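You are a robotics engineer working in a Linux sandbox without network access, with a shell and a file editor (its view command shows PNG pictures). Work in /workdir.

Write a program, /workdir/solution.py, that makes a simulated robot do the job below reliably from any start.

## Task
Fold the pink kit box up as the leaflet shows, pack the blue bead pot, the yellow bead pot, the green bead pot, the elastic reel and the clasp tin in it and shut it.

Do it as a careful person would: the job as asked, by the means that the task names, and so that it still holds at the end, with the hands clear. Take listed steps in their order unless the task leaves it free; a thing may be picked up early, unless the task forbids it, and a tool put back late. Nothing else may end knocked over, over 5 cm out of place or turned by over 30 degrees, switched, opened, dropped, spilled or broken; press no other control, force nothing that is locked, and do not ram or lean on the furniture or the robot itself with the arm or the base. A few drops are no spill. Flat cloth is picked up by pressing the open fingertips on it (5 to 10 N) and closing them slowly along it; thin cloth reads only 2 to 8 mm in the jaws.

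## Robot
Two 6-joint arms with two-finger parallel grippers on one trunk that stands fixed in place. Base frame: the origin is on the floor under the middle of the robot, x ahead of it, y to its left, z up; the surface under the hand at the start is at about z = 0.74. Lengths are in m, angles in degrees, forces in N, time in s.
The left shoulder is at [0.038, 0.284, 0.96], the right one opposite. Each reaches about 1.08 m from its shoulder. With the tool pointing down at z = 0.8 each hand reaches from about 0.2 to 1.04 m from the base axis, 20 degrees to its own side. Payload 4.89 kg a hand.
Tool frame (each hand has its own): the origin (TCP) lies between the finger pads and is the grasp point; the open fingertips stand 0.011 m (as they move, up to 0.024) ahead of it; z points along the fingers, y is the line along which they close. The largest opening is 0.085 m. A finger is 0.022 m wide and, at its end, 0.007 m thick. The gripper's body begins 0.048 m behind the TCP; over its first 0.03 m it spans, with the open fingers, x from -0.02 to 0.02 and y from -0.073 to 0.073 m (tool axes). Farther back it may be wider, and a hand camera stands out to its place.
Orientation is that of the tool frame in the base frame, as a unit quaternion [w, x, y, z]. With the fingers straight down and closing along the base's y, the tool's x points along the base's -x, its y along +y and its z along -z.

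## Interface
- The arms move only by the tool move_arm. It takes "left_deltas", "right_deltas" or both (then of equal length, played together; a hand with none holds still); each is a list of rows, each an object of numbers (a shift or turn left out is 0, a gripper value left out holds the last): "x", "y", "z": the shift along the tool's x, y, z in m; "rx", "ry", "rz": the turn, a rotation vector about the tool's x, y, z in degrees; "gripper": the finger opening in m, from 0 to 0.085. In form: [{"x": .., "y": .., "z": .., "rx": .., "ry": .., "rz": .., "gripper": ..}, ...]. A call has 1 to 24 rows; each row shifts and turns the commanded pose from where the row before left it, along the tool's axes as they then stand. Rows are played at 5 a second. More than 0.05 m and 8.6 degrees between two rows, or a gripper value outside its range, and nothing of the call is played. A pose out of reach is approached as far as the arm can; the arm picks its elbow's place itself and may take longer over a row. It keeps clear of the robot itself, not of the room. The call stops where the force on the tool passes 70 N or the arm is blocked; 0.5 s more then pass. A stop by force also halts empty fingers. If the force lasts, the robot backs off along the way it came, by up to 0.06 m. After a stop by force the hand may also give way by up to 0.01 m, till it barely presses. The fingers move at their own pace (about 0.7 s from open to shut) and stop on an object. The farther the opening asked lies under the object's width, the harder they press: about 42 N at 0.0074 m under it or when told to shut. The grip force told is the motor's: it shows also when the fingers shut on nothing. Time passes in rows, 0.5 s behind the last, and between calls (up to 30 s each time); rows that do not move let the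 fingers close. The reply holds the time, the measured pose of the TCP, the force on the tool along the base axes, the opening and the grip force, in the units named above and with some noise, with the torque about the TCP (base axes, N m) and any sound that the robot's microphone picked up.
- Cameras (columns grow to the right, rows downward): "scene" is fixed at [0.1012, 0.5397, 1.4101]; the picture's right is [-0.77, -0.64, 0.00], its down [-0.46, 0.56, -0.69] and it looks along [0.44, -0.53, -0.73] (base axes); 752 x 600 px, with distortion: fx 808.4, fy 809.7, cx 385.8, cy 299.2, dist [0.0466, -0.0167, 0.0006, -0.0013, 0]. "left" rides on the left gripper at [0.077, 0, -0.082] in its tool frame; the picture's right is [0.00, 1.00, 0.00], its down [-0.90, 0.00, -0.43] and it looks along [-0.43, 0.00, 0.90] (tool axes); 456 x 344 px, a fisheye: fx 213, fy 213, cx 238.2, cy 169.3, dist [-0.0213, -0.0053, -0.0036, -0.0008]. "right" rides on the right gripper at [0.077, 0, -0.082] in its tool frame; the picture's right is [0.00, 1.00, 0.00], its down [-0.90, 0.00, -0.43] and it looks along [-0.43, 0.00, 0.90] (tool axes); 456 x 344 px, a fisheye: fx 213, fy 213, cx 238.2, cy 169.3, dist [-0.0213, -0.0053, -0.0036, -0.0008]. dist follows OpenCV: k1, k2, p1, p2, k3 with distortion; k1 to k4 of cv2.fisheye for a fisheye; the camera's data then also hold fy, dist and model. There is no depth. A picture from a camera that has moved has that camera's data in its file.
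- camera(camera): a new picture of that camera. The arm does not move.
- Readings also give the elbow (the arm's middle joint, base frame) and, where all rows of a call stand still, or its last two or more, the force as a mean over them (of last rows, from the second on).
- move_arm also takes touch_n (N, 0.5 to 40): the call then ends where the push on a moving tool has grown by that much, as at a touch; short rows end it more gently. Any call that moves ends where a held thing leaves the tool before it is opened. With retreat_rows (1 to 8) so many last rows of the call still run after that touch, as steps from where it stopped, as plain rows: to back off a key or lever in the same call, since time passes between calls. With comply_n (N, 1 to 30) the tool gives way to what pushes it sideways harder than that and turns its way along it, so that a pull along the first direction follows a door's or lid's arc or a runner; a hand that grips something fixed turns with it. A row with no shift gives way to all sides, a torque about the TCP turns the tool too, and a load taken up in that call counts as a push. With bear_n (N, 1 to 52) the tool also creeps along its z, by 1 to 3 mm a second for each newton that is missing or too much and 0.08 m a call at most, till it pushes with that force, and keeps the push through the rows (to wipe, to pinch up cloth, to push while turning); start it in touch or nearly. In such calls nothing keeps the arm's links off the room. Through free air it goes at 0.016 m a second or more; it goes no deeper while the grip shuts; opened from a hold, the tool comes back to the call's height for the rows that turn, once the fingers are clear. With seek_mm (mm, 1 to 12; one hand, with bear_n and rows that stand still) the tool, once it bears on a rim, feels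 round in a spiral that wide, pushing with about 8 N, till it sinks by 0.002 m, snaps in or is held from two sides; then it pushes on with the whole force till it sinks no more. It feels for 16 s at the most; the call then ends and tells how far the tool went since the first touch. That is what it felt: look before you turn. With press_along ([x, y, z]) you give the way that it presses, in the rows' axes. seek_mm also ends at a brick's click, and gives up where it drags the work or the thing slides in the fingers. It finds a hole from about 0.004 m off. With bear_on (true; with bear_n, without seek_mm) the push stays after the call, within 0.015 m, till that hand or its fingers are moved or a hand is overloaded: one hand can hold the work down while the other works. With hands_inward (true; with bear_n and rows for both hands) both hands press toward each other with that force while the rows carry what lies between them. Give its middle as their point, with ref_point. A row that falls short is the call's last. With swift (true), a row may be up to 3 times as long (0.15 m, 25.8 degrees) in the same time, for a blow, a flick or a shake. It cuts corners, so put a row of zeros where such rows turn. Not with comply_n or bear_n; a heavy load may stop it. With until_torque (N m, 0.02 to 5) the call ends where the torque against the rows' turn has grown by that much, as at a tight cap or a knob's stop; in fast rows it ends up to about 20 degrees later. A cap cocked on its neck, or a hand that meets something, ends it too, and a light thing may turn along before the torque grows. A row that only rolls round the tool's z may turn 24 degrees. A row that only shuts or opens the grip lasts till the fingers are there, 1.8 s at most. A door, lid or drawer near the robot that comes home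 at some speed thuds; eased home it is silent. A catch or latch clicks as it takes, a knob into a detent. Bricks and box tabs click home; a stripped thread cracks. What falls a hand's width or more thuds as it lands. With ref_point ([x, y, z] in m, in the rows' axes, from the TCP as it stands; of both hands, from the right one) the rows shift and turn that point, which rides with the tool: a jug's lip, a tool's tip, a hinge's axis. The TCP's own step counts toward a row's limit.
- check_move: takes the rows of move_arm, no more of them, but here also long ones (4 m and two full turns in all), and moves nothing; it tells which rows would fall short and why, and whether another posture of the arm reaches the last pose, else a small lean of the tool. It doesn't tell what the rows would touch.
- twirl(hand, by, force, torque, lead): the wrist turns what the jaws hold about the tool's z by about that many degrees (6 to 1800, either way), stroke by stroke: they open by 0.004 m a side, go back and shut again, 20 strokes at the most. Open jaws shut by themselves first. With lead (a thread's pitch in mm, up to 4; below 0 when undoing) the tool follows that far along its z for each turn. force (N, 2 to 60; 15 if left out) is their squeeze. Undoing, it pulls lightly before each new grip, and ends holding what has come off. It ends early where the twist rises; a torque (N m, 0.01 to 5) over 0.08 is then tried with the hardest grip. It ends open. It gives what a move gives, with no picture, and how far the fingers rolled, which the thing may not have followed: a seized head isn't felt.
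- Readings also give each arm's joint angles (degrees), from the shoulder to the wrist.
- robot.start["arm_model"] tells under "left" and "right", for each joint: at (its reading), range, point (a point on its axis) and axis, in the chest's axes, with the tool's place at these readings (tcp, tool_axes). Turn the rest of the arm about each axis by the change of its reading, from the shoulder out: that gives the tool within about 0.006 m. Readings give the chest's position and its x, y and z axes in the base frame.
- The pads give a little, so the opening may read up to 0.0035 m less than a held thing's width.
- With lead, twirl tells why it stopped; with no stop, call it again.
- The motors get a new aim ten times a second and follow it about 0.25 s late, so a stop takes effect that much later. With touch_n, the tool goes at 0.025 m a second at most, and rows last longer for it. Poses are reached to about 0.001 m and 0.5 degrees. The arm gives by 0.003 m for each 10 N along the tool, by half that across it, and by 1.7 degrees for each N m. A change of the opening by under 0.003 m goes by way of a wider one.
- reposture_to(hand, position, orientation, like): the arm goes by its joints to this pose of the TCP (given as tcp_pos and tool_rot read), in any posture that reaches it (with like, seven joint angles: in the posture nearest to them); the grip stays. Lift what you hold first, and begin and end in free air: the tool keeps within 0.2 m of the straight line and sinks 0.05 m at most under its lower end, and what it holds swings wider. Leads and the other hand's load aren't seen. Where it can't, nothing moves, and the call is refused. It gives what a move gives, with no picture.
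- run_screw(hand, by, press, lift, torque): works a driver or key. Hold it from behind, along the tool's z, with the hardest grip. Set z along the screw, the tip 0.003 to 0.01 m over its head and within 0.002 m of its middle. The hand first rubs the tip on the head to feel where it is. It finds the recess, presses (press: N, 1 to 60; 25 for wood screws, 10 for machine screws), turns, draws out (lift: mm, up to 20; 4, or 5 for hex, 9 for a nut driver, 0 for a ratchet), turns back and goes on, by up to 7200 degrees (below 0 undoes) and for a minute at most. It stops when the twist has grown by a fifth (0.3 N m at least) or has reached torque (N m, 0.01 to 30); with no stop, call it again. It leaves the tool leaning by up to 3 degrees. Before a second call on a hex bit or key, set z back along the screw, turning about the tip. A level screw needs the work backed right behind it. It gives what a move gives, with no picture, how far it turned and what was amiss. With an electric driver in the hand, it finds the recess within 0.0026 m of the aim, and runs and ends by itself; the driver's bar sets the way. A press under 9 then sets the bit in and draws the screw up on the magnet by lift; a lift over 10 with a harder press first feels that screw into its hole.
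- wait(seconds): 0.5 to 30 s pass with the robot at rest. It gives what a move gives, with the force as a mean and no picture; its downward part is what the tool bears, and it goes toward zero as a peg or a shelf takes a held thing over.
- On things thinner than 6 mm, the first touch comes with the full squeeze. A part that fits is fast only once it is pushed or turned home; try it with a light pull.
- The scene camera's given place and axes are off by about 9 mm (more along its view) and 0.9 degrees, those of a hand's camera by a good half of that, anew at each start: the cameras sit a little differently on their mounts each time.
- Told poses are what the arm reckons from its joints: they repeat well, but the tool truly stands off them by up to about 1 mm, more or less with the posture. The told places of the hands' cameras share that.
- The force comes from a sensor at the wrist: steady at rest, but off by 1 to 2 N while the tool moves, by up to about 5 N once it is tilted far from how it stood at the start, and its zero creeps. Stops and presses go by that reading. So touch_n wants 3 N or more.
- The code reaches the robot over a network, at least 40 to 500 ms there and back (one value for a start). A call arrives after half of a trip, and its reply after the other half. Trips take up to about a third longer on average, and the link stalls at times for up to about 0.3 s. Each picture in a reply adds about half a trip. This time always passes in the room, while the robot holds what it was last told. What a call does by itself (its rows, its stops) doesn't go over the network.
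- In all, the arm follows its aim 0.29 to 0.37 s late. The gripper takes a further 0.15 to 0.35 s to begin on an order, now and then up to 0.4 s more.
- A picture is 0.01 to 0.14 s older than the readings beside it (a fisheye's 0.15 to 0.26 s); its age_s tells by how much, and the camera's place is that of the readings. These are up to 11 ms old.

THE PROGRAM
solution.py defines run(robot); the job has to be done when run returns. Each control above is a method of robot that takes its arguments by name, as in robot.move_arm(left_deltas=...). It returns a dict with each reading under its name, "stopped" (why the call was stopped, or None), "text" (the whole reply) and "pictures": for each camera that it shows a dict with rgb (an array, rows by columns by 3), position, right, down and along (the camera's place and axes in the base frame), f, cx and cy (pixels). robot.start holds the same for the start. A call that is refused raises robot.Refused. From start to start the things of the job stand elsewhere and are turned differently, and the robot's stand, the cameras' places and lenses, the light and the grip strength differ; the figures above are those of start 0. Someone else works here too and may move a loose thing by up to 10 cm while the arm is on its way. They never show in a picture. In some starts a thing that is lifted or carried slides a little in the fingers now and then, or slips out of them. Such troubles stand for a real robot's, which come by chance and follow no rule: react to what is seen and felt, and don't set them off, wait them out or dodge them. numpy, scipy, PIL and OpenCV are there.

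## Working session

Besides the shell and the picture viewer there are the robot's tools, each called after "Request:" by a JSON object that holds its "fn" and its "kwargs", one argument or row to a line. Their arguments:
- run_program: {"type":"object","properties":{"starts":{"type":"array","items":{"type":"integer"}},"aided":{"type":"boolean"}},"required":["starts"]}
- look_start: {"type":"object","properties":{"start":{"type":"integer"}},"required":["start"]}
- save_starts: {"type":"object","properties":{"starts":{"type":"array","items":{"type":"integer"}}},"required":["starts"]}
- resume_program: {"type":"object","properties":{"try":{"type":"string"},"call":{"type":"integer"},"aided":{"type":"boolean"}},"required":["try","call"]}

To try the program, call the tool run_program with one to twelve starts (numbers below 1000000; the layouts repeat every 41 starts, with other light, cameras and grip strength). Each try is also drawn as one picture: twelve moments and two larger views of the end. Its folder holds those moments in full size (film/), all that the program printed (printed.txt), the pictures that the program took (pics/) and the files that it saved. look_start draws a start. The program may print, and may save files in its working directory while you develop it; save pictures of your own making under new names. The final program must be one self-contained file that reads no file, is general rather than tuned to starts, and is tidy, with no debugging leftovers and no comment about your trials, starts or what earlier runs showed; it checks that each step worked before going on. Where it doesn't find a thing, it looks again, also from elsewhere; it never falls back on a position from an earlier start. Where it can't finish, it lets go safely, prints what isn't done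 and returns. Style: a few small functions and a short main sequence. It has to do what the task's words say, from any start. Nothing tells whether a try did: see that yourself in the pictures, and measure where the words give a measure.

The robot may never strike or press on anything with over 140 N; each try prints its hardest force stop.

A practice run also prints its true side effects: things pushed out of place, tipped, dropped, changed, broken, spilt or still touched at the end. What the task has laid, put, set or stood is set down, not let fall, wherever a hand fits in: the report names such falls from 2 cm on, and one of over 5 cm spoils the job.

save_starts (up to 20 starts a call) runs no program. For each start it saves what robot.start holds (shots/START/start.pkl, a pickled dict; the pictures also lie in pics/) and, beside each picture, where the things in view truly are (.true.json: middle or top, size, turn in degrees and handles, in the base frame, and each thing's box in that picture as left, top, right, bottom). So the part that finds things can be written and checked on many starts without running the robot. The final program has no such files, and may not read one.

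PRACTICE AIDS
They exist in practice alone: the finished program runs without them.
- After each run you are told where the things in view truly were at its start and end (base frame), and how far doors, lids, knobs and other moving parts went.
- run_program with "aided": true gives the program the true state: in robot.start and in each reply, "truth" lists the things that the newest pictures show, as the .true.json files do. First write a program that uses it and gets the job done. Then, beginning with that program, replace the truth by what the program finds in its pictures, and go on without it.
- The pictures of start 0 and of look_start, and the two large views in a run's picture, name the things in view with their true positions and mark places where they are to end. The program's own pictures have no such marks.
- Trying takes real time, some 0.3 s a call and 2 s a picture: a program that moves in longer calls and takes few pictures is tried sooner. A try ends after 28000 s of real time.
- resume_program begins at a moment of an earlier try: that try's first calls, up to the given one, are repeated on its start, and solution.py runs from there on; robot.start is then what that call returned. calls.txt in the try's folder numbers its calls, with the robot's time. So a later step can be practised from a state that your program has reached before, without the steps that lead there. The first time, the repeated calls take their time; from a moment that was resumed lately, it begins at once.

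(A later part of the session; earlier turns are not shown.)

```bash
cd /workdir; cat dev/lib0.py; echo ------; cat dev/p1.py
```

```text
import numpy as np, pickle
from scipy.spatial.transform import Rotation as Rot
np.set_printoptions(precision=4,suppress=True,linewidth=200)
import builtins
def print(*a):
    with open('log.txt','a') as f: builtins.print(*a,file=f)
KEYS=None
def rot(axis,deg): return Rot.from_rotvec(np.radians(deg)*np.array(axis,float)/np.linalg.norm(axis)).as_matrix()
X,Y,Z=np.eye(3)
def T(p,R=np.eye(3)):
    M=np.eye(4);M[:3,:3]=R;M[:3,3]=p;return M
class Rig:
    def __init__(s,robot):
        s.r=robot;s.st=dict(robot.start);s.n=0
        s.cmd={h:s.pose(h) for h in('left','right')}
        s.truth={}
        s.note(robot.start)
    def note(s,rep):
        s.st.update(rep)
        s.fresh={t['name']:t for t in rep.get('truth',[])}
        s.truth.update(s.fresh)
    def pose(s,h):
        w,x,y,z=s.st[h+'_tool_rot']
        return T(s.st[h+'_tcp_pos'],Rot.from_quat([x,y,z,w]).as_matrix())
    def force(s,h): return np.array(s.st[h+'_wrist_force'])
    def call(s,name,**k):
        rep=getattr(s.r,name)(**k);s.n+=1;s.note(rep)
        extra=[l for l in rep['text'].split('\n') if not l.startswith(('time_s','left_','right_','chest','left joints','right joints','taken','stops so far'))]
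        if extra: print('  [%d]'%s.n,' | '.join(extra)[:300])
        return rep
    def cam(s,*cs):
        for c in cs: rep=s.call('camera',camera=c)
        return rep['pictures'][c]
    def rows(s,h,poses,step,turn,grip):
        cur=s.cmd[h];out=[]
        for P in poses:
            d=P[:3,3]-cur[:3,3];rv=Rot.from_matrix(cur[:3,:3].T@P[:3,:3]).as_rotvec()
            n=int(max(1,np.ceil(np.linalg.norm(d)/step-1e-6),np.ceil(np.degrees(np.linalg.norm(rv))/turn)))
            R=cur[:3,:3]
            for i in range(n):
                v=np.r_[R.T@d/n,np.degrees(rv)/n]
                out.append(dict(zip(('x','y','z','rx','ry','rz'),map(float,v))))
                R=R@Rot.from_rotvec(rv/n).as_matrix()
            cur=P
        if grip is not None: out[0]['gripper']=float(grip)
        return out
    def move(s,h,poses,step=0.045,turn=8,grip=None,**k):
        if isinstance(poses,np.ndarray): poses=[poses]
        rows=s.rows(h,poses,step,turn,grip)
        for i in range(0,len(rows),24):
            rep=s.call('move_arm',**{h+'_deltas':rows[i:i+24]},**k)
            if rep['stopped']:
                s.cmd[h]=s.pose(h);return False
        s.cmd[h]=poses[-1]
        return True
    def show(s,tag='',hands=('left','right')):
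        b=s.fresh.get('pink kit box',{})
        print(s.n,tag,*['%s err%s F%s'%(h[0],np.round((s.pose(h)-s.cmd[h])[:3,3]*1e3,1),s.force(h)) for h in hands],s.changes())
    def changes(s):
        now={''.join(w[0] for w in k.split()[3:]):t['now'] for k,t in s.fresh.items() if 'now' in t}
        b=s.fresh.get('pink kit box')
        if b: now['box']=(*b['centre'],b['yaw'],b['tilt'])
        old=s.__dict__.setdefault('old',{})
        ch={k:v for k,v in now.items() if k not in old or (v!=old[k] if k=='box' else abs(v-old[k])>.45)}
        old.update(ch)
        return ' '.join('%s=%s'%kv for kv in sorted(ch.items()))
    def boxframe(s):
        b=s.truth['pink kit box'];c=np.array(b['centre'])
        loc={'left lid wing':(-.072,.2085),'right lid wing':(.072,.2085),'lid flap':(0,.2846),'lid':(0,.1319),'inner wall':(0,-.1384),'wall top':(0,-.1315),'left front ear':(-.1023,-.0781),'left back ear':(-.1023,.0782),'left side':(-.0765,0),'right side':(.0765,0),'back wall':(0,.0817),'front wall':(0,-.0816)}
        A=[(0,0)];B=[c[:2]]
        for k,v in loc.items():
            if 'pink kit box '+k in s.truth: A.append(v);B.append(s.truth['pink kit box '+k]['pivot'][:2])
        A=np.array(A)@[1,1j];B=np.array(B)@[1,1j]
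        a=np.angle(np.sum((B-B.mean())*np.conj(A-A.mean())));o=B.mean()-A.mean()*np.exp(1j*a)
        return T([o.real,o.imag,0.74],rot(Z,np.degrees(a)))
DOWN=np.diag([1.,-1,-1])
def tool(B,p,yaw=0,lean=(0,0),tip=(0,0,0.024)):
    """tool whose point tip is at p (box frame); yaw: way of tool x; lean: degrees that the wrist leans toward box x, y"""
    R=rot(Z,yaw)@DOWN
    a=np.hypot(*lean)
    if a>0: R=rot([-lean[1],lean[0],0],a)@R
    return B@T(np.array(p)-R@np.array(tip),R)
------
R_=np.radians
def frame(g):
    b=g.truth['pink kit box'];return T([*b['centre'][:2],.74],rot(Z,b['yaw']))
def side(g,sg,dwell=25):
    B=frame(g)
    h=lambda z:tool(B,[-0.035*sg,0.05,z],yaw=0,lean=(-5*sg,35),tip=(0,-.006,.0235))
    f=lambda x,z:tool(B,[sg*x,0.01,z],yaw=0,tip=(-.011*sg,0,.0235))
    g.move('left',[T([0,0,.1])@g.cmd['left'],tool(B,[0,-.15,.15])],grip=0.0)
    g.move('right',[T([0,0,.03])@g.cmd['right'],h(.08),h(.012)],grip=0.0)
    g.move('right',h(-.012),step=0.004)
    g.move('left',[f(.135,.15),f(.135,.02),f(.135,.003)])
    g.cam('left')
    r=.0505
    g.move('left',[f(.131,-.0005),f(.118,-.0005)],step=.003)
    g.move('left',[f(.0765+r*np.cos(a)-.009,r*np.sin(a)) for a in R_(np.arange(3,37,3))]);g.show()
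    g.move('left',[f(.135,.03),f(.135,.003)],step=.02)
    g.move('left',[f(.128,.001),f(.119,.001)]+[f(.0765+r*np.cos(a)-.007*np.cos(a),r*np.sin(a)-.011) for a in R_(np.arange(15,61,5))],step=.005)
    g.move('left',[f(.0745+.037*np.cos(a),.037*np.sin(a)) for a in R_(range(60,136,15))],step=.01);g.show('max',['left'])
    for w in (5,10,15):
        g.call('wait',seconds=w);g.show('dwell',['left'])
    g.move('left',[f(.0745+.037*np.cos(a),.037*np.sin(a)) for a in R_(range(135,59,-15))]+[f(.115,.035)],step=.01);g.show('free',[])
def hold(g,hand,B,p,lean,yaw):
    R=tool(np.eye(4),[0,0,0],yaw=yaw,lean=lean)[:3,:3]
    tip=(-.011*np.sign(round(R[2,0],2)),-.006*np.sign(round(R[2,1],2)),.0235)
    h=lambda z:tool(B,[*p,z],yaw=yaw,lean=lean,tip=tip)
    g.move(hand,[h(.1),h(.1),h(.1),h(.012)],grip=0.0)
    g.move(hand,h(-.010),step=0.005)
def up(g,hand,d=.1):
    g.move(hand,T([0,0,d])@g.cmd[hand])
def ear(g,hand,B,sx,sy,amax,yaw=0):
    def f(a,z=.011,r=.046):
        c,s=np.cos(R_(a)),np.sin(R_(a))
        return tool(B,[sx*(.080-r*s),sy*(.078+r*c),z],yaw=yaw,tip=(0,0,.0235),lean=(sx*14*max(c,0),sy*10))
    g.move(hand,[f(-38,.08,.054)]*3+[f(-38,r=.054)])
    g.move(hand,[f(a) for a in np.linspace(-20,20,5)]+[f(a) for a in np.linspace(30,amax,10)]);g.show('ear',[hand])
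    g.move(hand,[f(a) for a in np.linspace(amax,45,7)]+[f(45,.08)]);g.show('free',[])
def front(g,hand,B):
    f=lambda y,z:tool(B,[0,-y,z],yaw=-90,tip=(-.011,0,.0235))
    r=.1045
    arc=lambda A:[f(.0815+.1005*np.cos(a),(.1005+.004*np.cos(a))*np.sin(a)-.005*np.sin(a)**2) for a in R_(A)]
    for k in range(4):
        g.move(hand,[f(.197,.07),f(.197,.02),f(.197,.003)]);g.cam(hand)
        g.move(hand,[f(.191,-.0005),f(.182,-.0005)],step=.003);g.show('in')
        g.move(hand,arc([1,2,3,4,6,8,10,12,14,16,18,20,22,24,26,28,30,33,36,40]));g.show('40',[hand])
        if np.linalg.norm(g.force(hand))>1.6: break
    else: raise Exception('no lift')
    g.move(hand,arc(np.arange(45,91,5)));g.show('90',[hand])
    g.move(hand,[f(.14,.09),f(.19,.07),f(.19,.12)],step=.02);g.show('free',[])
def roll(g,hand,B):
    gap=.035
    b=lambda y,z,lean=15:tool(B,[0,y,z],yaw=0,lean=(0,-lean),tip=(0,-gap/2-.0065,.0225))
    a=lambda y,z,lean,gap=gap:tool(B,[0,y,z],yaw=0,lean=(0,-lean),tip=(0,gap/2,.0230))
    g.move(hand,[b(-.18,.12)]*3+[b(-.18,.045)],grip=gap)
    g.move(hand,[b(-.083-.08*np.cos(t),.08*np.sin(t)) for t in R_(np.linspace(35,90,8))]);g.show('wall',[hand])
    for t0,t1 in ((0,45),(45,85)):
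        g.move(hand,[b(-.078+.033*np.sin(t),.054+.028*np.cos(t)) for t in R_(np.linspace(t0,t1,6))]);g.show('over',[hand])
    g.cam('right',hand)
    g.move(hand,a(-.084,.03,8),step=.004);g.show('down',[hand])
    g.move(hand,a(-.084,.018,0),step=.004);g.show('down',[hand])
    g.cam(hand)
    for gp in (.026,.018,.012,.007):
        g.move(hand,a(-.084,.018,0,max(gp,.011)),grip=gp);g.show('gap %s %s'%(g.st[hand+'_finger_gap'],g.st[hand+'_grasp_force']),[hand])
    g.move(hand,g.cmd[hand],grip=.03);up(g,hand,.06);g.show('free',[]);g.cam('right',hand)
def poke(g,hand,B,sx,yaw=-90):
    f=lambda x,z:tool(B,[sx*x,-.055,z],yaw=yaw,tip=(0,0,.0235))
    g.move(hand,[f(.115,.09)]*3+[f(.115,.035)]*2+[f(.1,.035),f(.087,.035)]+[f(.087,.035)]*5);g.show('poke',[hand])
    g.move(hand,[f(.095,.035),f(.11,.035),f(.11,.1)]);g.show('free',[])
def side(g,sg,amax=152):
    B=frame(g)
    h=lambda z:tool(B,[-0.035*sg,0.05,z],yaw=0,lean=(-5*sg,35),tip=(0,-.006,.0235))
    f=lambda x,z:tool(B,[sg*x,0.01,z],yaw=0,tip=(-.011*sg,0,.0235))
    g.move('left',[T([0,0,.1])@g.cmd['left'],tool(B,[0,-.15,.15])],grip=0.0)
    g.move('right',[T([0,0,.03])@g.cmd['right'],h(.08),h(.012)],grip=0.0)
    g.move('right',h(-.012),step=0.004)
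    r=.0505
    for k in range(4):
        g.move('left',[f(.138,.08),f(.138,.02),f(.138,.003)])
        g.cam('left')
        g.move('left',[f(.131,-.0005),f(.118,-.0005)],step=.003);g.show('in',['left'])
        g.move('left',[f(.0765+r*np.cos(a)-.009,r*np.sin(a)) for a in R_(np.arange(3,49,3))]+[f(.095,.037),f(.088,.037)]);g.show('up',['left'])
        if np.linalg.norm(g.force('left'))>2.5: break
    else: raise Exception('no lift')
    g.move('left',[f(.0745+.037*np.cos(a),.037*np.sin(a)) for a in R_(np.linspace(80,amax,8))],step=.01);g.show('max',['left'])
    g.call('wait',seconds=15);g.show('dwell',['left'])
    g.move('left',[f(.0745+.037*np.cos(a),.037*np.sin(a)) for a in R_(range(135,59,-15))]+[f(.115,.035)],step=.01);g.show('free',[])
def roll(g,hand,B,yaw=0):
    gap=.045;s=1 if yaw==0 else -1
    b=lambda y,z,lean=10:tool(B,[0,y,z],yaw=yaw,lean=(0,-lean),tip=(0,s*(-gap/2-.0065),.0212))
    c=lambda y,z:tool(B,[0,y,z],yaw=yaw,tip=(0,0,.0212))
    g.move(hand,[b(-.185,.05)],grip=gap)
    g.move(hand,[b(-.083-.09*np.cos(t),.09*np.sin(t)) for t in R_(np.linspace(35,90,8))]);g.show('wall',[hand])
    g.move(hand,[b(-.079+.044*np.sin(t),.053+.04*np.cos(t),10*np.cos(t)) for t in R_(np.linspace(0,90,10))]);g.show('over',[hand])
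    g.move(hand,c(-.066,.04),step=.004);g.show('down',[hand])
    g.move(hand,c(-.078,.018),step=.004);g.show('down',[hand])
    i=lambda y,z,lean=3:tool(B,[0,y,z],yaw=yaw,lean=(0,lean),tip=(0,s*(-gap/2),.0212))
    g.move(hand,i(-.054,.005),step=.004);g.show('low',[hand])
    for y,z in ((-.062,.005),(-.068,.007),(-.074,.009),(-.079,.011),(-.083,.012)):
        g.move(hand,i(y,z),step=.003);g.show('%s %s'%(y,g.st[hand+'_finger_gap']),[hand])
    g.cam(hand)
    g.move(hand,i(-.083,.004),step=.003);g.show('seat',[hand])
    g.move(hand,c(-.078,.018),step=.006);g.show('back',[hand])
    g.move(hand,c(-.078,.018),grip=0);g.show('gap %s %s'%(g.st[hand+'_finger_gap'],g.st[hand+'_grasp_force']),[hand])
    g.move(hand,g.cmd[hand],grip=.045);g.show('open',[hand]);up(g,hand,.08);g.show('free',[]);g.cam(hand)
def wing(g,sg,amax=150,dwell=10):
    B=frame(g)
    h=lambda z:tool(B,[-0.035*sg,0.192,z],yaw=0,lean=(-5*sg,-30),tip=(0,.006,.0235))
    f=lambda x,z:tool(B,[sg*x,0.235,z],yaw=0,tip=(-.011*sg,0,.0235))
    g.move('right',[T([0,0,.1])@g.cmd['right'],tool(B,[0,.35,.15])],grip=0.0)
    g.move('left',[T([0,0,.03])@g.cmd['left'],h(.1),h(.1),h(.012)],grip=0.0)
    g.move('left',h(-.011),step=0.004);g.show('hold')
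    r=.0385
    for k in range(4):
        g.move('right',[f(.122,.08),f(.122,.02),f(.122,.003)])
        g.cam('right')
        g.move('right',[f(.115,-.0005),f(.1015,-.0005)],step=.003);g.show('in',['right'])
        g.move('right',[f(.072+r*np.cos(a)-.009,r*np.sin(a)) for a in R_(np.arange(3,49,3))]+[f(.085,.028),f(.079,.028)]);g.show('up',['right'])
        if np.linalg.norm(g.force('right'))>2.5: break
    else: raise Exception('no lift')
    g.move('right',[f(.070+.028*np.cos(a),.028*np.sin(a)) for a in R_(np.linspace(80,amax,8))],step=.01);g.show('max',['right'])
    g.call('wait',seconds=dwell);g.show('dwell',['right'])
    g.move('right',[f(.070+.028*np.cos(a),.028*np.sin(a)) for a in R_(range(135,59,-15))]+[f(.105,.028)],step=.01);g.show('free',[])
def flap(g,amax=150,dwell=10):
    B=frame(g)
    h=lambda z:tool(B,[0,0.17,z],yaw=-90,lean=(0,-12),tip=(.011,0,.0235))
    f=lambda y,z:tool(B,[0,y,z],yaw=90,tip=(-.011,0,.0235))
    g.move('right',[T([0,0,.1])@g.cmd['right'],tool(B,[0,.35,.15]),tool(B,[0,.35,.15],yaw=90)],grip=0.0)
    g.move('left',[T([0,0,.08])@g.cmd['left'],h(.1),h(.1),h(.012)],grip=0.0)
    g.move('left',h(-.011),step=0.004);g.show('hold')
    r=.041;y0=.2846
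    for k in range(4):
        g.move('right',[f(.337,.08),f(.337,.02),f(.337,.003)])
        g.cam('right')
        g.move('right',[f(.33,-.0005),f(.3166,-.0005)],step=.003);g.show('in',['right'])
        g.move('right',[f(y0+r*np.cos(a)-.009,r*np.sin(a)) for a in R_(np.arange(3,49,3))]+[f(y0+.014,.03),f(y0+.008,.03)]);g.show('up',['right'])
        if np.linalg.norm(g.force('right'))>2.5: break
    else: raise Exception('no lift')
    g.move('right',[f(y0-.002+.03*np.cos(a),.03*np.sin(a)) for a in R_(np.linspace(80,amax,8))],step=.01);g.show('max',['right'])
    g.call('wait',seconds=dwell);g.show('dwell',['right'])
    g.move('right',[f(y0-.002+.03*np.cos(a),.03*np.sin(a)) for a in R_(range(135,59,-15))]+[f(y0+.035,.03)],step=.01);g.show('free',[])
```

```bash
cd /workdir; echo -----; cat dev/e27.py; echo -----; cat dev/e36.py; echo -----; cat dev/e39.py
```

```text
-----
def run(robot):
    g=Rig(robot)
    side(g,1);side(g,-1)
    B=frame(g)
    up(g,'left');up(g,'right');g.move('right',[tool(B,[0,.15,.1],yaw=90)])
    hold(g,'left',B,(0,-.02),(0,-30),90)
    g.cam('left');B=frame(g)
    ear(g,'right',B,1,1,140,90);ear(g,'right',B,-1,1,140,90)
    up(g,'left');g.move('left',[tool(B,[0,-.2,.1],yaw=0),tool(B,[0,-.2,.1],yaw=-90)])
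    g.move('right',tool(B,[0,.1,.1],yaw=0))
    hold(g,'right',B,(0,.04),(0,30),-90)
    g.cam('right');B=frame(g)
    ear(g,'left',B,1,-1,148,-90);ear(g,'left',B,-1,-1,148,-90)
    poke(g,'left',B,-1);poke(g,'left',B,1)
    g.cam('right');g.show('held')
    hand='left';B=frame(g)
    front(g,'left',B)
    b=lambda y,z:tool(B,[0,y,z],yaw=-90,tip=(-.011,0,.0235),lean=(0,-10))
    g.move(hand,[b(-.18,.12)]*3+[b(-.18,.05)]);g.cam('right');g.show('ready')
    g.move(hand,[b(-.083-.09*np.cos(t),.09*np.sin(t)) for t in R_(np.linspace(35,90,8))]);g.cam('right');g.show('wall',[hand])
    for t in R_([20,40,55,70,80,90,100,110,120,130]):
        g.move(hand,[b(-.079+.042*np.sin(t),.053+.042*np.cos(t))],step=.005);g.show('over %.0f'%np.degrees(t),[hand])
        if g.force(hand)[2]>25: break
    g.cam('right','left')
-----
def run(robot):
    g=Rig(robot);g.cmd['left']=T([0,0,-.0128])@g.cmd['left']
    g.cam('right');B=frame(g);g.show()
    up(g,'left',.1)
    g.call('move_arm',left_deltas=[{},{}]);g.cmd['left']=g.pose('left')
    h=lambda z:tool(B,[0,-.078,z],yaw=90,lean=(0,-30),tip=(-.006,0,.0235))
    g.move('left',[tool(B,[0,-.1,.12],yaw=0)]+[h(.1)]*3+[h(.06)]);g.cam('left')
    g.move('left',h(.046),step=.004);g.show('hold')
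    B=frame(g);ear(g,'right',B,1,1,150,90);ear(g,'right',B,-1,1,150,90);g.cam('left');B=frame(g)
    p=lambda z,a=0:B@T([0,.0818,.0013],rot(X,a))@T([0,-.0818,-.0013])@tool(np.eye(4),[0,.2846+z*.17,z],yaw=0,lean=(0,10),tip=(0,0,.0235))
    g.move('right',[p(.1)]*3+[p(.03)],grip=.03);g.move('right',p(.018),step=.005);g.move('right',p(.018),grip=0);g.show('pinch %s'%g.st['right_finger_gap'])
    q=lambda a:p(.018,a)@T([0,-.002*min(a/10,1),0])
    g.move('right',[q(a) for a in (3,6,10,15,20,25,30,35,40,45)]);g.cam('scene','left');g.show('a45')
    g.move('right',[q(a) for a in (40,35,30,25,20,15)]);g.cam('scene','left');g.show('a15')
    g.move('right',q(15),grip=.04);g.move('right',[p(.07,15),T([0,0,.03])@p(.07,15)]);g.cam('scene');g.show('free')
    f=lambda y,z,lean=0:tool(B,[0,y,z],yaw=90,tip=(-.011,0,.0235),lean=(0,lean))
    g.move('right',[f(.31,.15,35)]*2+[f(.31,.04,35)]*2,grip=0);g.move('right',[f(.31,.017,35),f(.27,.017,35)],step=.008);g.show('under')
    arc=lambda A:[f(.0818+.18*np.cos(R_(a)),.18*np.sin(R_(a)),np.interp(a,[30,80],[35,10])) for a in A]
    for A in ([7,10,14,18,25,30],[35,40,45,50,55,60],[65,70,75,80,85,90]):
        g.move('right',arc(A));g.cam('scene');g.show('a%d'%A[-1]);g.cam('left');g.show('',[])
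    if g.truth['pink kit box back wall']['now']<40: return
    lid=lambda phi,d,lean=10:f(.0818-d*np.cos(R_(phi))+.002*np.sin(R_(phi)),.05+d*np.sin(R_(phi))+.003*np.cos(R_(phi)),lean)
    for P in ((85,75,65,55),(48,42,36),(31,26),(22,18),(15,12),(9,6),(3,0)):
        g.move('right',[lid(p,.12) for p in P],step=.008);g.cam('left');g.show('phi %d'%P[-1])
        if g.force('right')[2]>14: break
    g.cam('right','scene')
-----
def run(robot):
    g=Rig(robot);g.cmd['left']=T([-.0021,-.0015,-.0063])@g.cmd['left']
    g.cam('left');B=frame(g);g.show()
    f=lambda y,z,lean=0:tool(B,[0,y,z],yaw=90,tip=(-.011,0,.0235),lean=(0,lean))
    lid=lambda phi,d,lean=15:f(.0818-d*np.cos(R_(phi))+.002*np.sin(R_(phi)),.051+d*np.sin(R_(phi))+.002*np.cos(R_(phi))+.022*max(0,np.sin(R_(lean+phi)))*0,lean)
    def see(tag):
        g.cam('scene');g.show(tag);print('   lid',g.truth['pink kit box lid']['pivot'])
    g.move('right',[lid(p,.11) for p in (85,75,65,55,48,42,36,31)],step=.012);see('31')
    s=lambda y,z:tool(B,[0,y,z],yaw=-90,tip=(-.011,0,.0235),lean=(0,-10))
    up(g,'left',.015);see('off')
    g.move('left',[B@T([0,-.1,.02])@np.linalg.inv(B)@g.cmd['left'],tool(B,[0,-.2,.08]),s(-.15,.06),s(-.10,.056)])
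    g.move('right',[lid(p,.11) for p in (25,20)],step=.005);see('20')
    g.move('left',s(-.069,.056),step=.004);see('pushed')
    for p in (15,10):
        g.move('right',lid(p,.11)@T([0,0,-.003]),step=.004);see('phi %d'%p)
        if g.force('right')[2]>10: return
    g.move('left',[s(-.1,.056),s(-.15,.1)],step=.02);see('out')
    v=lambda y,z:tool(B,[0,y,z],yaw=90,tip=(0,0,.0235))
    for z in (.062,.057,.053,.050,.047):
        g.move('right',v(-.035,z),step=.003);see('z %s'%z)
        if g.force('right')[2]>8: break
    g.call('wait',seconds=15);see('dwell')
    g.move('right',v(-.035,.09),step=.003);see('free')
    g.call('wait',seconds=5);see('later')
```

View /workdir/start0/pics/000_scene.png

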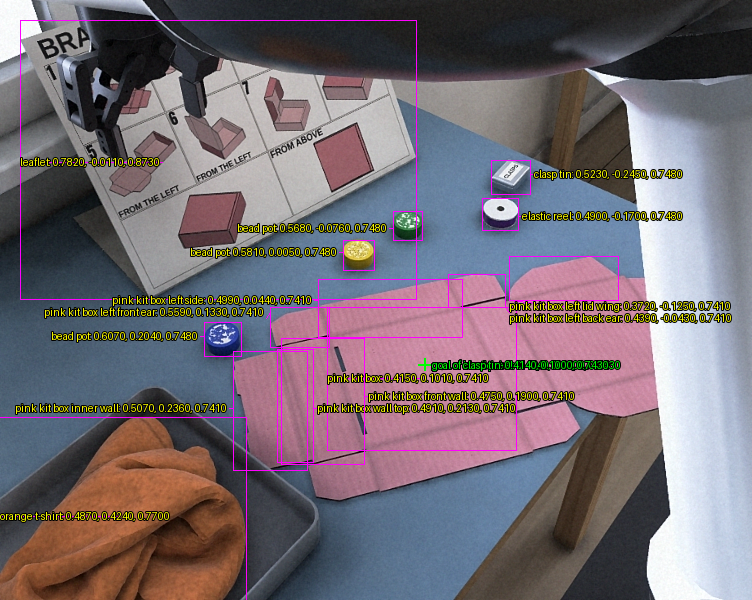

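```bash
cd /workdir; cat dev/t_see.py; echo ----; cat dev/t_it.py; echo ----; cat dev/lay.py; cat dev/cam.py; cat dev/log.sh dev/last.sh; ls shots/0 shots/0/pics; ls runs | tail -3; ls runs/*039*; cat shots/0/pics/*scene*.true.json | head -c 3500
```

```text
import sys,time;sys.path.insert(0,'/workdir/dev')
from lay import layout
exec(open('/workdir/dev/src/a_geo.py').read()+open('/workdir/dev/src/b_see.py').read())
np.set_printoptions(precision=1,suppress=True,linewidth=200)
tot=hit=bad=0;E=[]
for s in (map(int,sys.argv[1:]) if sys.argv[1:] else range(40)):
    d,T,c,yaw=layout(s);M=[np.zeros(6),np.zeros(6)]
    P=[Picture(d['pictures'][h],m) for h,m in zip(HANDS,M)]
    t0=time.time();b=search_box({},P);t1=time.time()
    if b is None: print(s,'none');continue
    true=shift(c.real,c.imag,TABLE)@turn(Z,yaw)
    def err(b): D=np.linalg.inv(true)@b.pose;return np.array([D[0,3]*1e3,D[1,3]*1e3,np.degrees(np.arctan2(D[1,0],D[0,0]))])
    f,sup=fit_box(b,P,M);t2=time.time()
    its=[t for t in T if t['name'] in('bead pot','elastic reel','clasp tin')];msg=''
    for p in P:
        seen=spot_things(p,f)
        for n,(q,_) in seen.items():
            t=min(its,key=lambda t:norm(t['centre'][:2]-q[:2,3]));e=norm(t['centre'][:2]-q[:2,3])
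            if e>.02 or t['name'] not in n: bad+=1;msg+=' BAD %s/%s %.3f'%(n,t['name'],e)
            else:
                E.append(e)
                if 'tin' in n:
                    a=(np.degrees(np.arctan2(q[1,1],q[0,1]))-t['yaw']+90)%180-90
                    if abs(a)>6: msg+=' tin%.0f'%a
        for t in its:
            u=p.pixels(np.array(t['centre']));eye=p.frame()[:3,3]
            if 60<u[0]<410 and 25<u[1]<185 and norm(t['centre'][:2]-eye[:2])<1.0*(eye[2]-TABLE):
                tot+=1
                if any(t['name'] in n and norm(t['centre'][:2]-q[:2,3])<.02 for n,(q,_) in seen.items()): hit+=1
                else: msg+=' miss %s'%t['name'][:5]
    print(s,err(b),err(f),sum(sup.values()),box_is_there(f,P),'%.1f %.1f %.1f'%(t1-t0,t2-t1,time.time()-t2),msg)
print(tot,hit,bad,np.percentile(E,[50,90,100])*1e3)
----
import sys,time;sys.path.insert(0,'/workdir/dev')
from lay import layout
exec(open('/workdir/dev/src/a_geo.py').read()+open('/workdir/dev/src/b_see.py').read())
old=name_thing;rec=[]
def name_thing(tint,red,blob,centre,sides):
    n=old(tint,red,blob,centre,sides);rec.append((n,tint[blob].mean(0),cv2.getRectSubPix(red,(48,48),centre),cv2.getRectSubPix(np.float32(blob),(48,48),centre),np.array(centre),sides));return n
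rows=[]
for s in range(40):
    d,T,c,yaw=layout(s);b=Box(shift(c.real,c.imag,TABLE)@turn(Z,yaw))
    its=[t for t in T if t['name'] in('bead pot','elastic reel','clasp tin')]
    for h in HANDS:
        p=Picture(d['pictures'][h],np.zeros(6));rec.clear();spot_things(p,b);eye=p.frame()[:3,3];ch=Chart(eye,min(.5,1.5*(eye[2]-TABLE)),.0016)
        for r in rec:
            q=ch.places(r[4]);t=min(its,key=lambda t:norm(t['centre'][:2]-q[:2]))
            rows.append((t['name'] if norm(t['centre'][:2]-q[:2])<.025 else 'none',s,*r,(q-eye)[:2]/(eye[2]-TABLE)))
import pickle;pickle.dump(rows,open('/tmp/items.pkl','wb'))
tiles=[]
for tn,s,n,tint,red,blob,_,sides,sl in rows:
    if n is None or tn not in n:
        im=cv2.cvtColor(cv2.resize(np.uint8(red.clip(0,255)),(120,120)),cv2.COLOR_GRAY2BGR)
        cv2.drawContours(im,cv2.findContours(np.uint8(cv2.resize(blob,(120,120))>.5),0,1)[0],-1,(0,0,255))
        cv2.putText(im,'%d %s>%s'%(s,tn[:3],str(n)[:3]),(0,12),0,.45,(0,255,255));cv2.putText(im,'%.0f %.0f %.1f'%(*sides*1e3,norm(sl)),(0,116),0,.45,(0,255,255));tiles.append(im)
for n in THINGS: print(n,np.round(np.percentile([[*r[3],*sorted(r[7])] for r in rows if r[2]==n and r[0] in n],[0,5,50,95,100],axis=0).T,3).tolist())
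print(len(rows),len(tiles));tiles+=[tiles[0]*0]*(-len(tiles)%8)
cv2.imwrite('/workdir/dev/m.png',cv2.vconcat([cv2.hconcat(tiles[i:i+8]) for i in range(0,len(tiles),8)]))
----
import sys;sys.path.insert(0,'/workdir/dev')
from cam import *
def layout(s):
    d,T=load(s)
    b=[t for t in T if t['name']=='pink kit box'][0]
    return d,T,b['centre'][0]+1j*b['centre'][1],b['yaw']
if __name__=='__main__':
    ims=[];names={}
    for s in range(40):
        try: d,T,c,yaw=layout(s)
        except Exception as e: print(s,e);ims.append(np.zeros((300,250,3),np.uint8));continue
        for t in T: names.setdefault(t['name'],[]).append(s)
        xs=np.arange(250)/330-.5;ys=.42-np.arange(300)/330
        X,Y=np.meshgrid(xs,ys);w=(X+1j*Y)*np.exp(1j*np.radians(yaw))+c
        P=np.stack([w.real,w.imag,np.full(X.shape,.742)],-1)
        out=np.zeros((300,250,3),np.uint8);best=np.full(X.shape,-1.)
        for k in ('scene','left','right'):
            pic=d['pictures'][k];uv=project(pic,P).astype(np.float32)
            im=cv2.remap(pic['rgb'][...,::-1].copy(),uv[...,0],uv[...,1],cv2.INTER_LINEAR)
            f=im.astype(float)+1;B,G,R=f[...,0],f[...,1],f[...,2]
            sc=(f.max(2)>12)*(1+((B>R*1.25)&(G>R*1.1)&(B>60))*2+((R>G*1.15)&(B>G*.92))*3+(f.max(2)>70)*.5)+.01*(k=='scene')
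            sc[(P-pic['position'])@pic['along']<0]=-1
            m=sc>best;out[m]=im[m];best[m]=sc[m]
        r=(0-c)*np.exp(-1j*np.radians(yaw));r=r/abs(r)
        cv2.arrowedLine(out,(165,139),(int(165+40*r.real),int(139-40*r.imag)),(0,0,0),1)
        cv2.putText(out,'%d'%s,(2,14),0,.5,(0,255,255),2)
        ims.append(out)
    cv2.imwrite('/workdir/dev/m.png',cv2.vconcat([cv2.hconcat(ims[i:i+8]) for i in range(0,40,8)]))
    print({k:len(set(v)) for k,v in names.items() if 'kit box' not in k})
import numpy as np, cv2, pickle, json, glob
def project(pic, pts):
    d=np.asarray(pts,float)-pic['position']
    x,y,z=d@pic['right'],d@pic['down'],d@pic['along']
    k=pic['dist']
    if pic['model']=='fisheye':
        r=np.hypot(x,y)+1e-12; t=np.arctan2(r,z)
        s=t*(1+k[0]*t**2+k[1]*t**4+k[2]*t**6+k[3]*t**8)/r
        u,v=x*s,y*s
    else:
        x,y=x/z,y/z; r2=x*x+y*y; g=1+k[0]*r2+k[1]*r2**2+k[4]*r2**3
        u=x*g+2*k[2]*x*y+k[3]*(r2+2*x*x); v=y*g+k[2]*(r2+2*y*y)+2*k[3]*x*y
    return np.stack([pic['cx']+pic['f']*u,pic['cy']+pic['fy']*v],-1)
def load(s):
    d=pickle.load(open(f'/workdir/shots/{s}/start.pkl','rb'))
    T={}
    for f in glob.glob(f'/workdir/shots/{s}/pics/*.true.json'):
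        for t in json.load(open(f))['things']:
            T[t['name']+str(t.get('centre'))]=t
    return d,list(T.values())
def loadpic(f):
    j=json.load(open(f.replace('.png','.json')))
    j['rgb']=cv2.imread(f)[...,::-1].copy()
    for k in ('position','right','down','along'): j[k]=np.array(j[k])
    return j
#!/bin/bash
R=$(ls -d /workdir/runs/* | tail -1); date +%T; cat $(find $R -name log.txt) | cut -c1-${1:-220}; tail -1 $R/calls.txt
#!/bin/bash
# montage of the pictures that the last run took: last.sh cols scale [pattern]
R=$(ls -d /workdir/runs/* | tail -1)
python3 /workdir/dev/mont.py /workdir/dev/m.png $1 $2 $(ls $R/pics/*${3}*.png | grep -v /000_)
shots/0:
pics
start.pkl

shots/0/pics:
000_left.json
000_left.png
000_left.true.json
000_right.json
000_right.png
000_right.true.json
000_scene.json
000_scene.png
000_scene.true.json
037_start32
038_start32
039_start32
calls.txt
film
film.png
log.txt
pics
printed.txt
solution.py
{"time_s": 0.0, "things": [{"name": "pink kit box", "centre": [0.415, 0.101, 0.741], "size": [0.153, 0.163, 0.003], "yaw": 146.0, "tilt": 0, "foot_top_z": [0.74, 0.743], "box": [327, 307, 516, 450]}, {"name": "bead pot", "centre": [0.607, 0.204, 0.748], "size": [0.037, 0.037, 0.017], "yaw": -14.0, "tilt": 0, "foot_top_z": [0.74, 0.757], "box": [204, 322, 241, 356]}, {"name": "pink kit box inside", "top": [0.414, 0.1, 0.743], "size": [0.126, 0.126], "yaw": 146.0}, {"name": "bead pot", "centre": [0.581, 0.005, 0.748], "size": [0.037, 0.037, 0.017], "yaw": -115.0, "tilt": 0, "foot_top_z": [0.74, 0.757], "box": [343, 240, 374, 270]}, {"name": "bead pot", "centre": [0.568, -0.076, 0.748], "size": [0.037, 0.037, 0.017], "yaw": 145.0, "tilt": 0, "foot_top_z": [0.74, 0.757], "box": [393, 211, 422, 240]}, {"name": "elastic reel", "centre": [0.49,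 -0.17, 0.748], "size": [0.044, 0.044, 0.017], "yaw": -113.0, "tilt": 0, "foot_top_z": [0.74, 0.757], "box": [482, 198, 518, 230]}, {"name": "clasp tin", "centre": [0.523, -0.245, 0.748], "size": [0.051, 0.035, 0.017], "yaw": -84.0, "tilt": 0, "foot_top_z": [0.74, 0.757], "box": [491, 160, 530, 194]}, {"name": "pink kit box left front ear", "centre": [0.559, 0.133, 0.741], "handles": [[0.564, 0.158, 0.741]], "moves": "turns", "axis": [0.83, -0.56, 0.0], "pivot": [0.543, 0.109, 0.741], "now": -0.0, "shut_open": [90.0, 0.0], "box": [270, 307, 329, 347]}, {"name": "leaflet", "centre": [0.782, -0.011, 0.873], "size": [0.42, 0.193, 0.265], "yaw": -100.0, "tilt": 0, "foot_top_z": [0.74, 1.005], "box": [20, 20, 416, 299]}, {"name": "pink kit box inner wall", "centre": [0.507, 0.236, 0.741], "handles": [[0.516, 0.25, 0.741]], "moves": "turns", "axis": [0.83, -0.56, 0.0], "pivot": [0.493, 0.216, 0.741], "now": 0.0, "shut_open": [90.0, 0.0], "box": [233, 351, 307, 470]}, {"name": "pink kit box wall top", "centre": [0.491, 0.213, 0.741], "moves": "turns", "axis": [0.83, -0.56, 0.0], "pivot": [0.489, 0.21, 0.741], "now": -0.0, "shut_open": [90.0, 0.0], "box": [277, 349, 313, 462]}, {"name": "pink kit box front wall", "centre": [0.475, 0.19, 0.741], "moves": "turns", "axis": [0.83, -0.56, 0.0], "pivot": [0.461, 0.169, 0.741], "now": -0.0, "shut_open": [90.0, 0.0], "box": [281, 338, 364, 464]}, {"name": "pink kit box left side", "centre": [0.499, 0.044, 0.741], "moves": "turns", "axis": [-0.56, -0.83, 0.0], "pivot": [0.478, 0.058, 0.741], "now": -0.0, "shut_open": [90.0, 0.0], "box": [318, 279, 462, 337]}, {"name": "pink kit box left lid wing", "centre": [0.372, -0.125, 0.741], "handles": [[0.377, -0.143, 0.741]], "moves": "turns", "axis": [-0.56, -0.83, 0.0], "pivot": [0.358, -0.111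, 0.741], "now": 0.0, "shut_open": [90.0, 0.0], "box": [509, 256, 618, 300]}, {"name": "pink kit box left back ear", "centre": [0.439, -0.043, 0.741], "handles": [[0.419, -0.056, 0.741]], "moves": "turns", "axis": [-0.83, 0.56, 0.0], "pivot": [0.456, -0.021, 0.741], "now": 0.0, "shut_open": [90.0, 0.0], "box": [448, 274, 505, 307]}, {"name": "orange t-shirt", "centre": [0.487, 0.424, 0.77], "corners": [[0.376, 0.459, 0.749], [0.425, 0.345, 0.775], [0.586, 0.333, 0.752], [0.521, 0.534, 0.752]], "top_z": 0.817, "own_corners": [[0.505, 0.416, 0.745], [0.471, 0.475, 0.745], [0.449, 0.511, 0.749], [0.553, 0.351, 0.745]], "lies_open": 0.24, "neck": [0.487, 0.539, 0.745], "box": [-5, 417, 246, 611]}]}
```

```bash
cd /workdir; python3 dev/lay.py
```

```text
{'bead pot': 40, 'elastic reel': 40, 'clasp tin': 40, 'leaflet': 29, 'orange t-shirt': 29, 'grey basket': 20}
```

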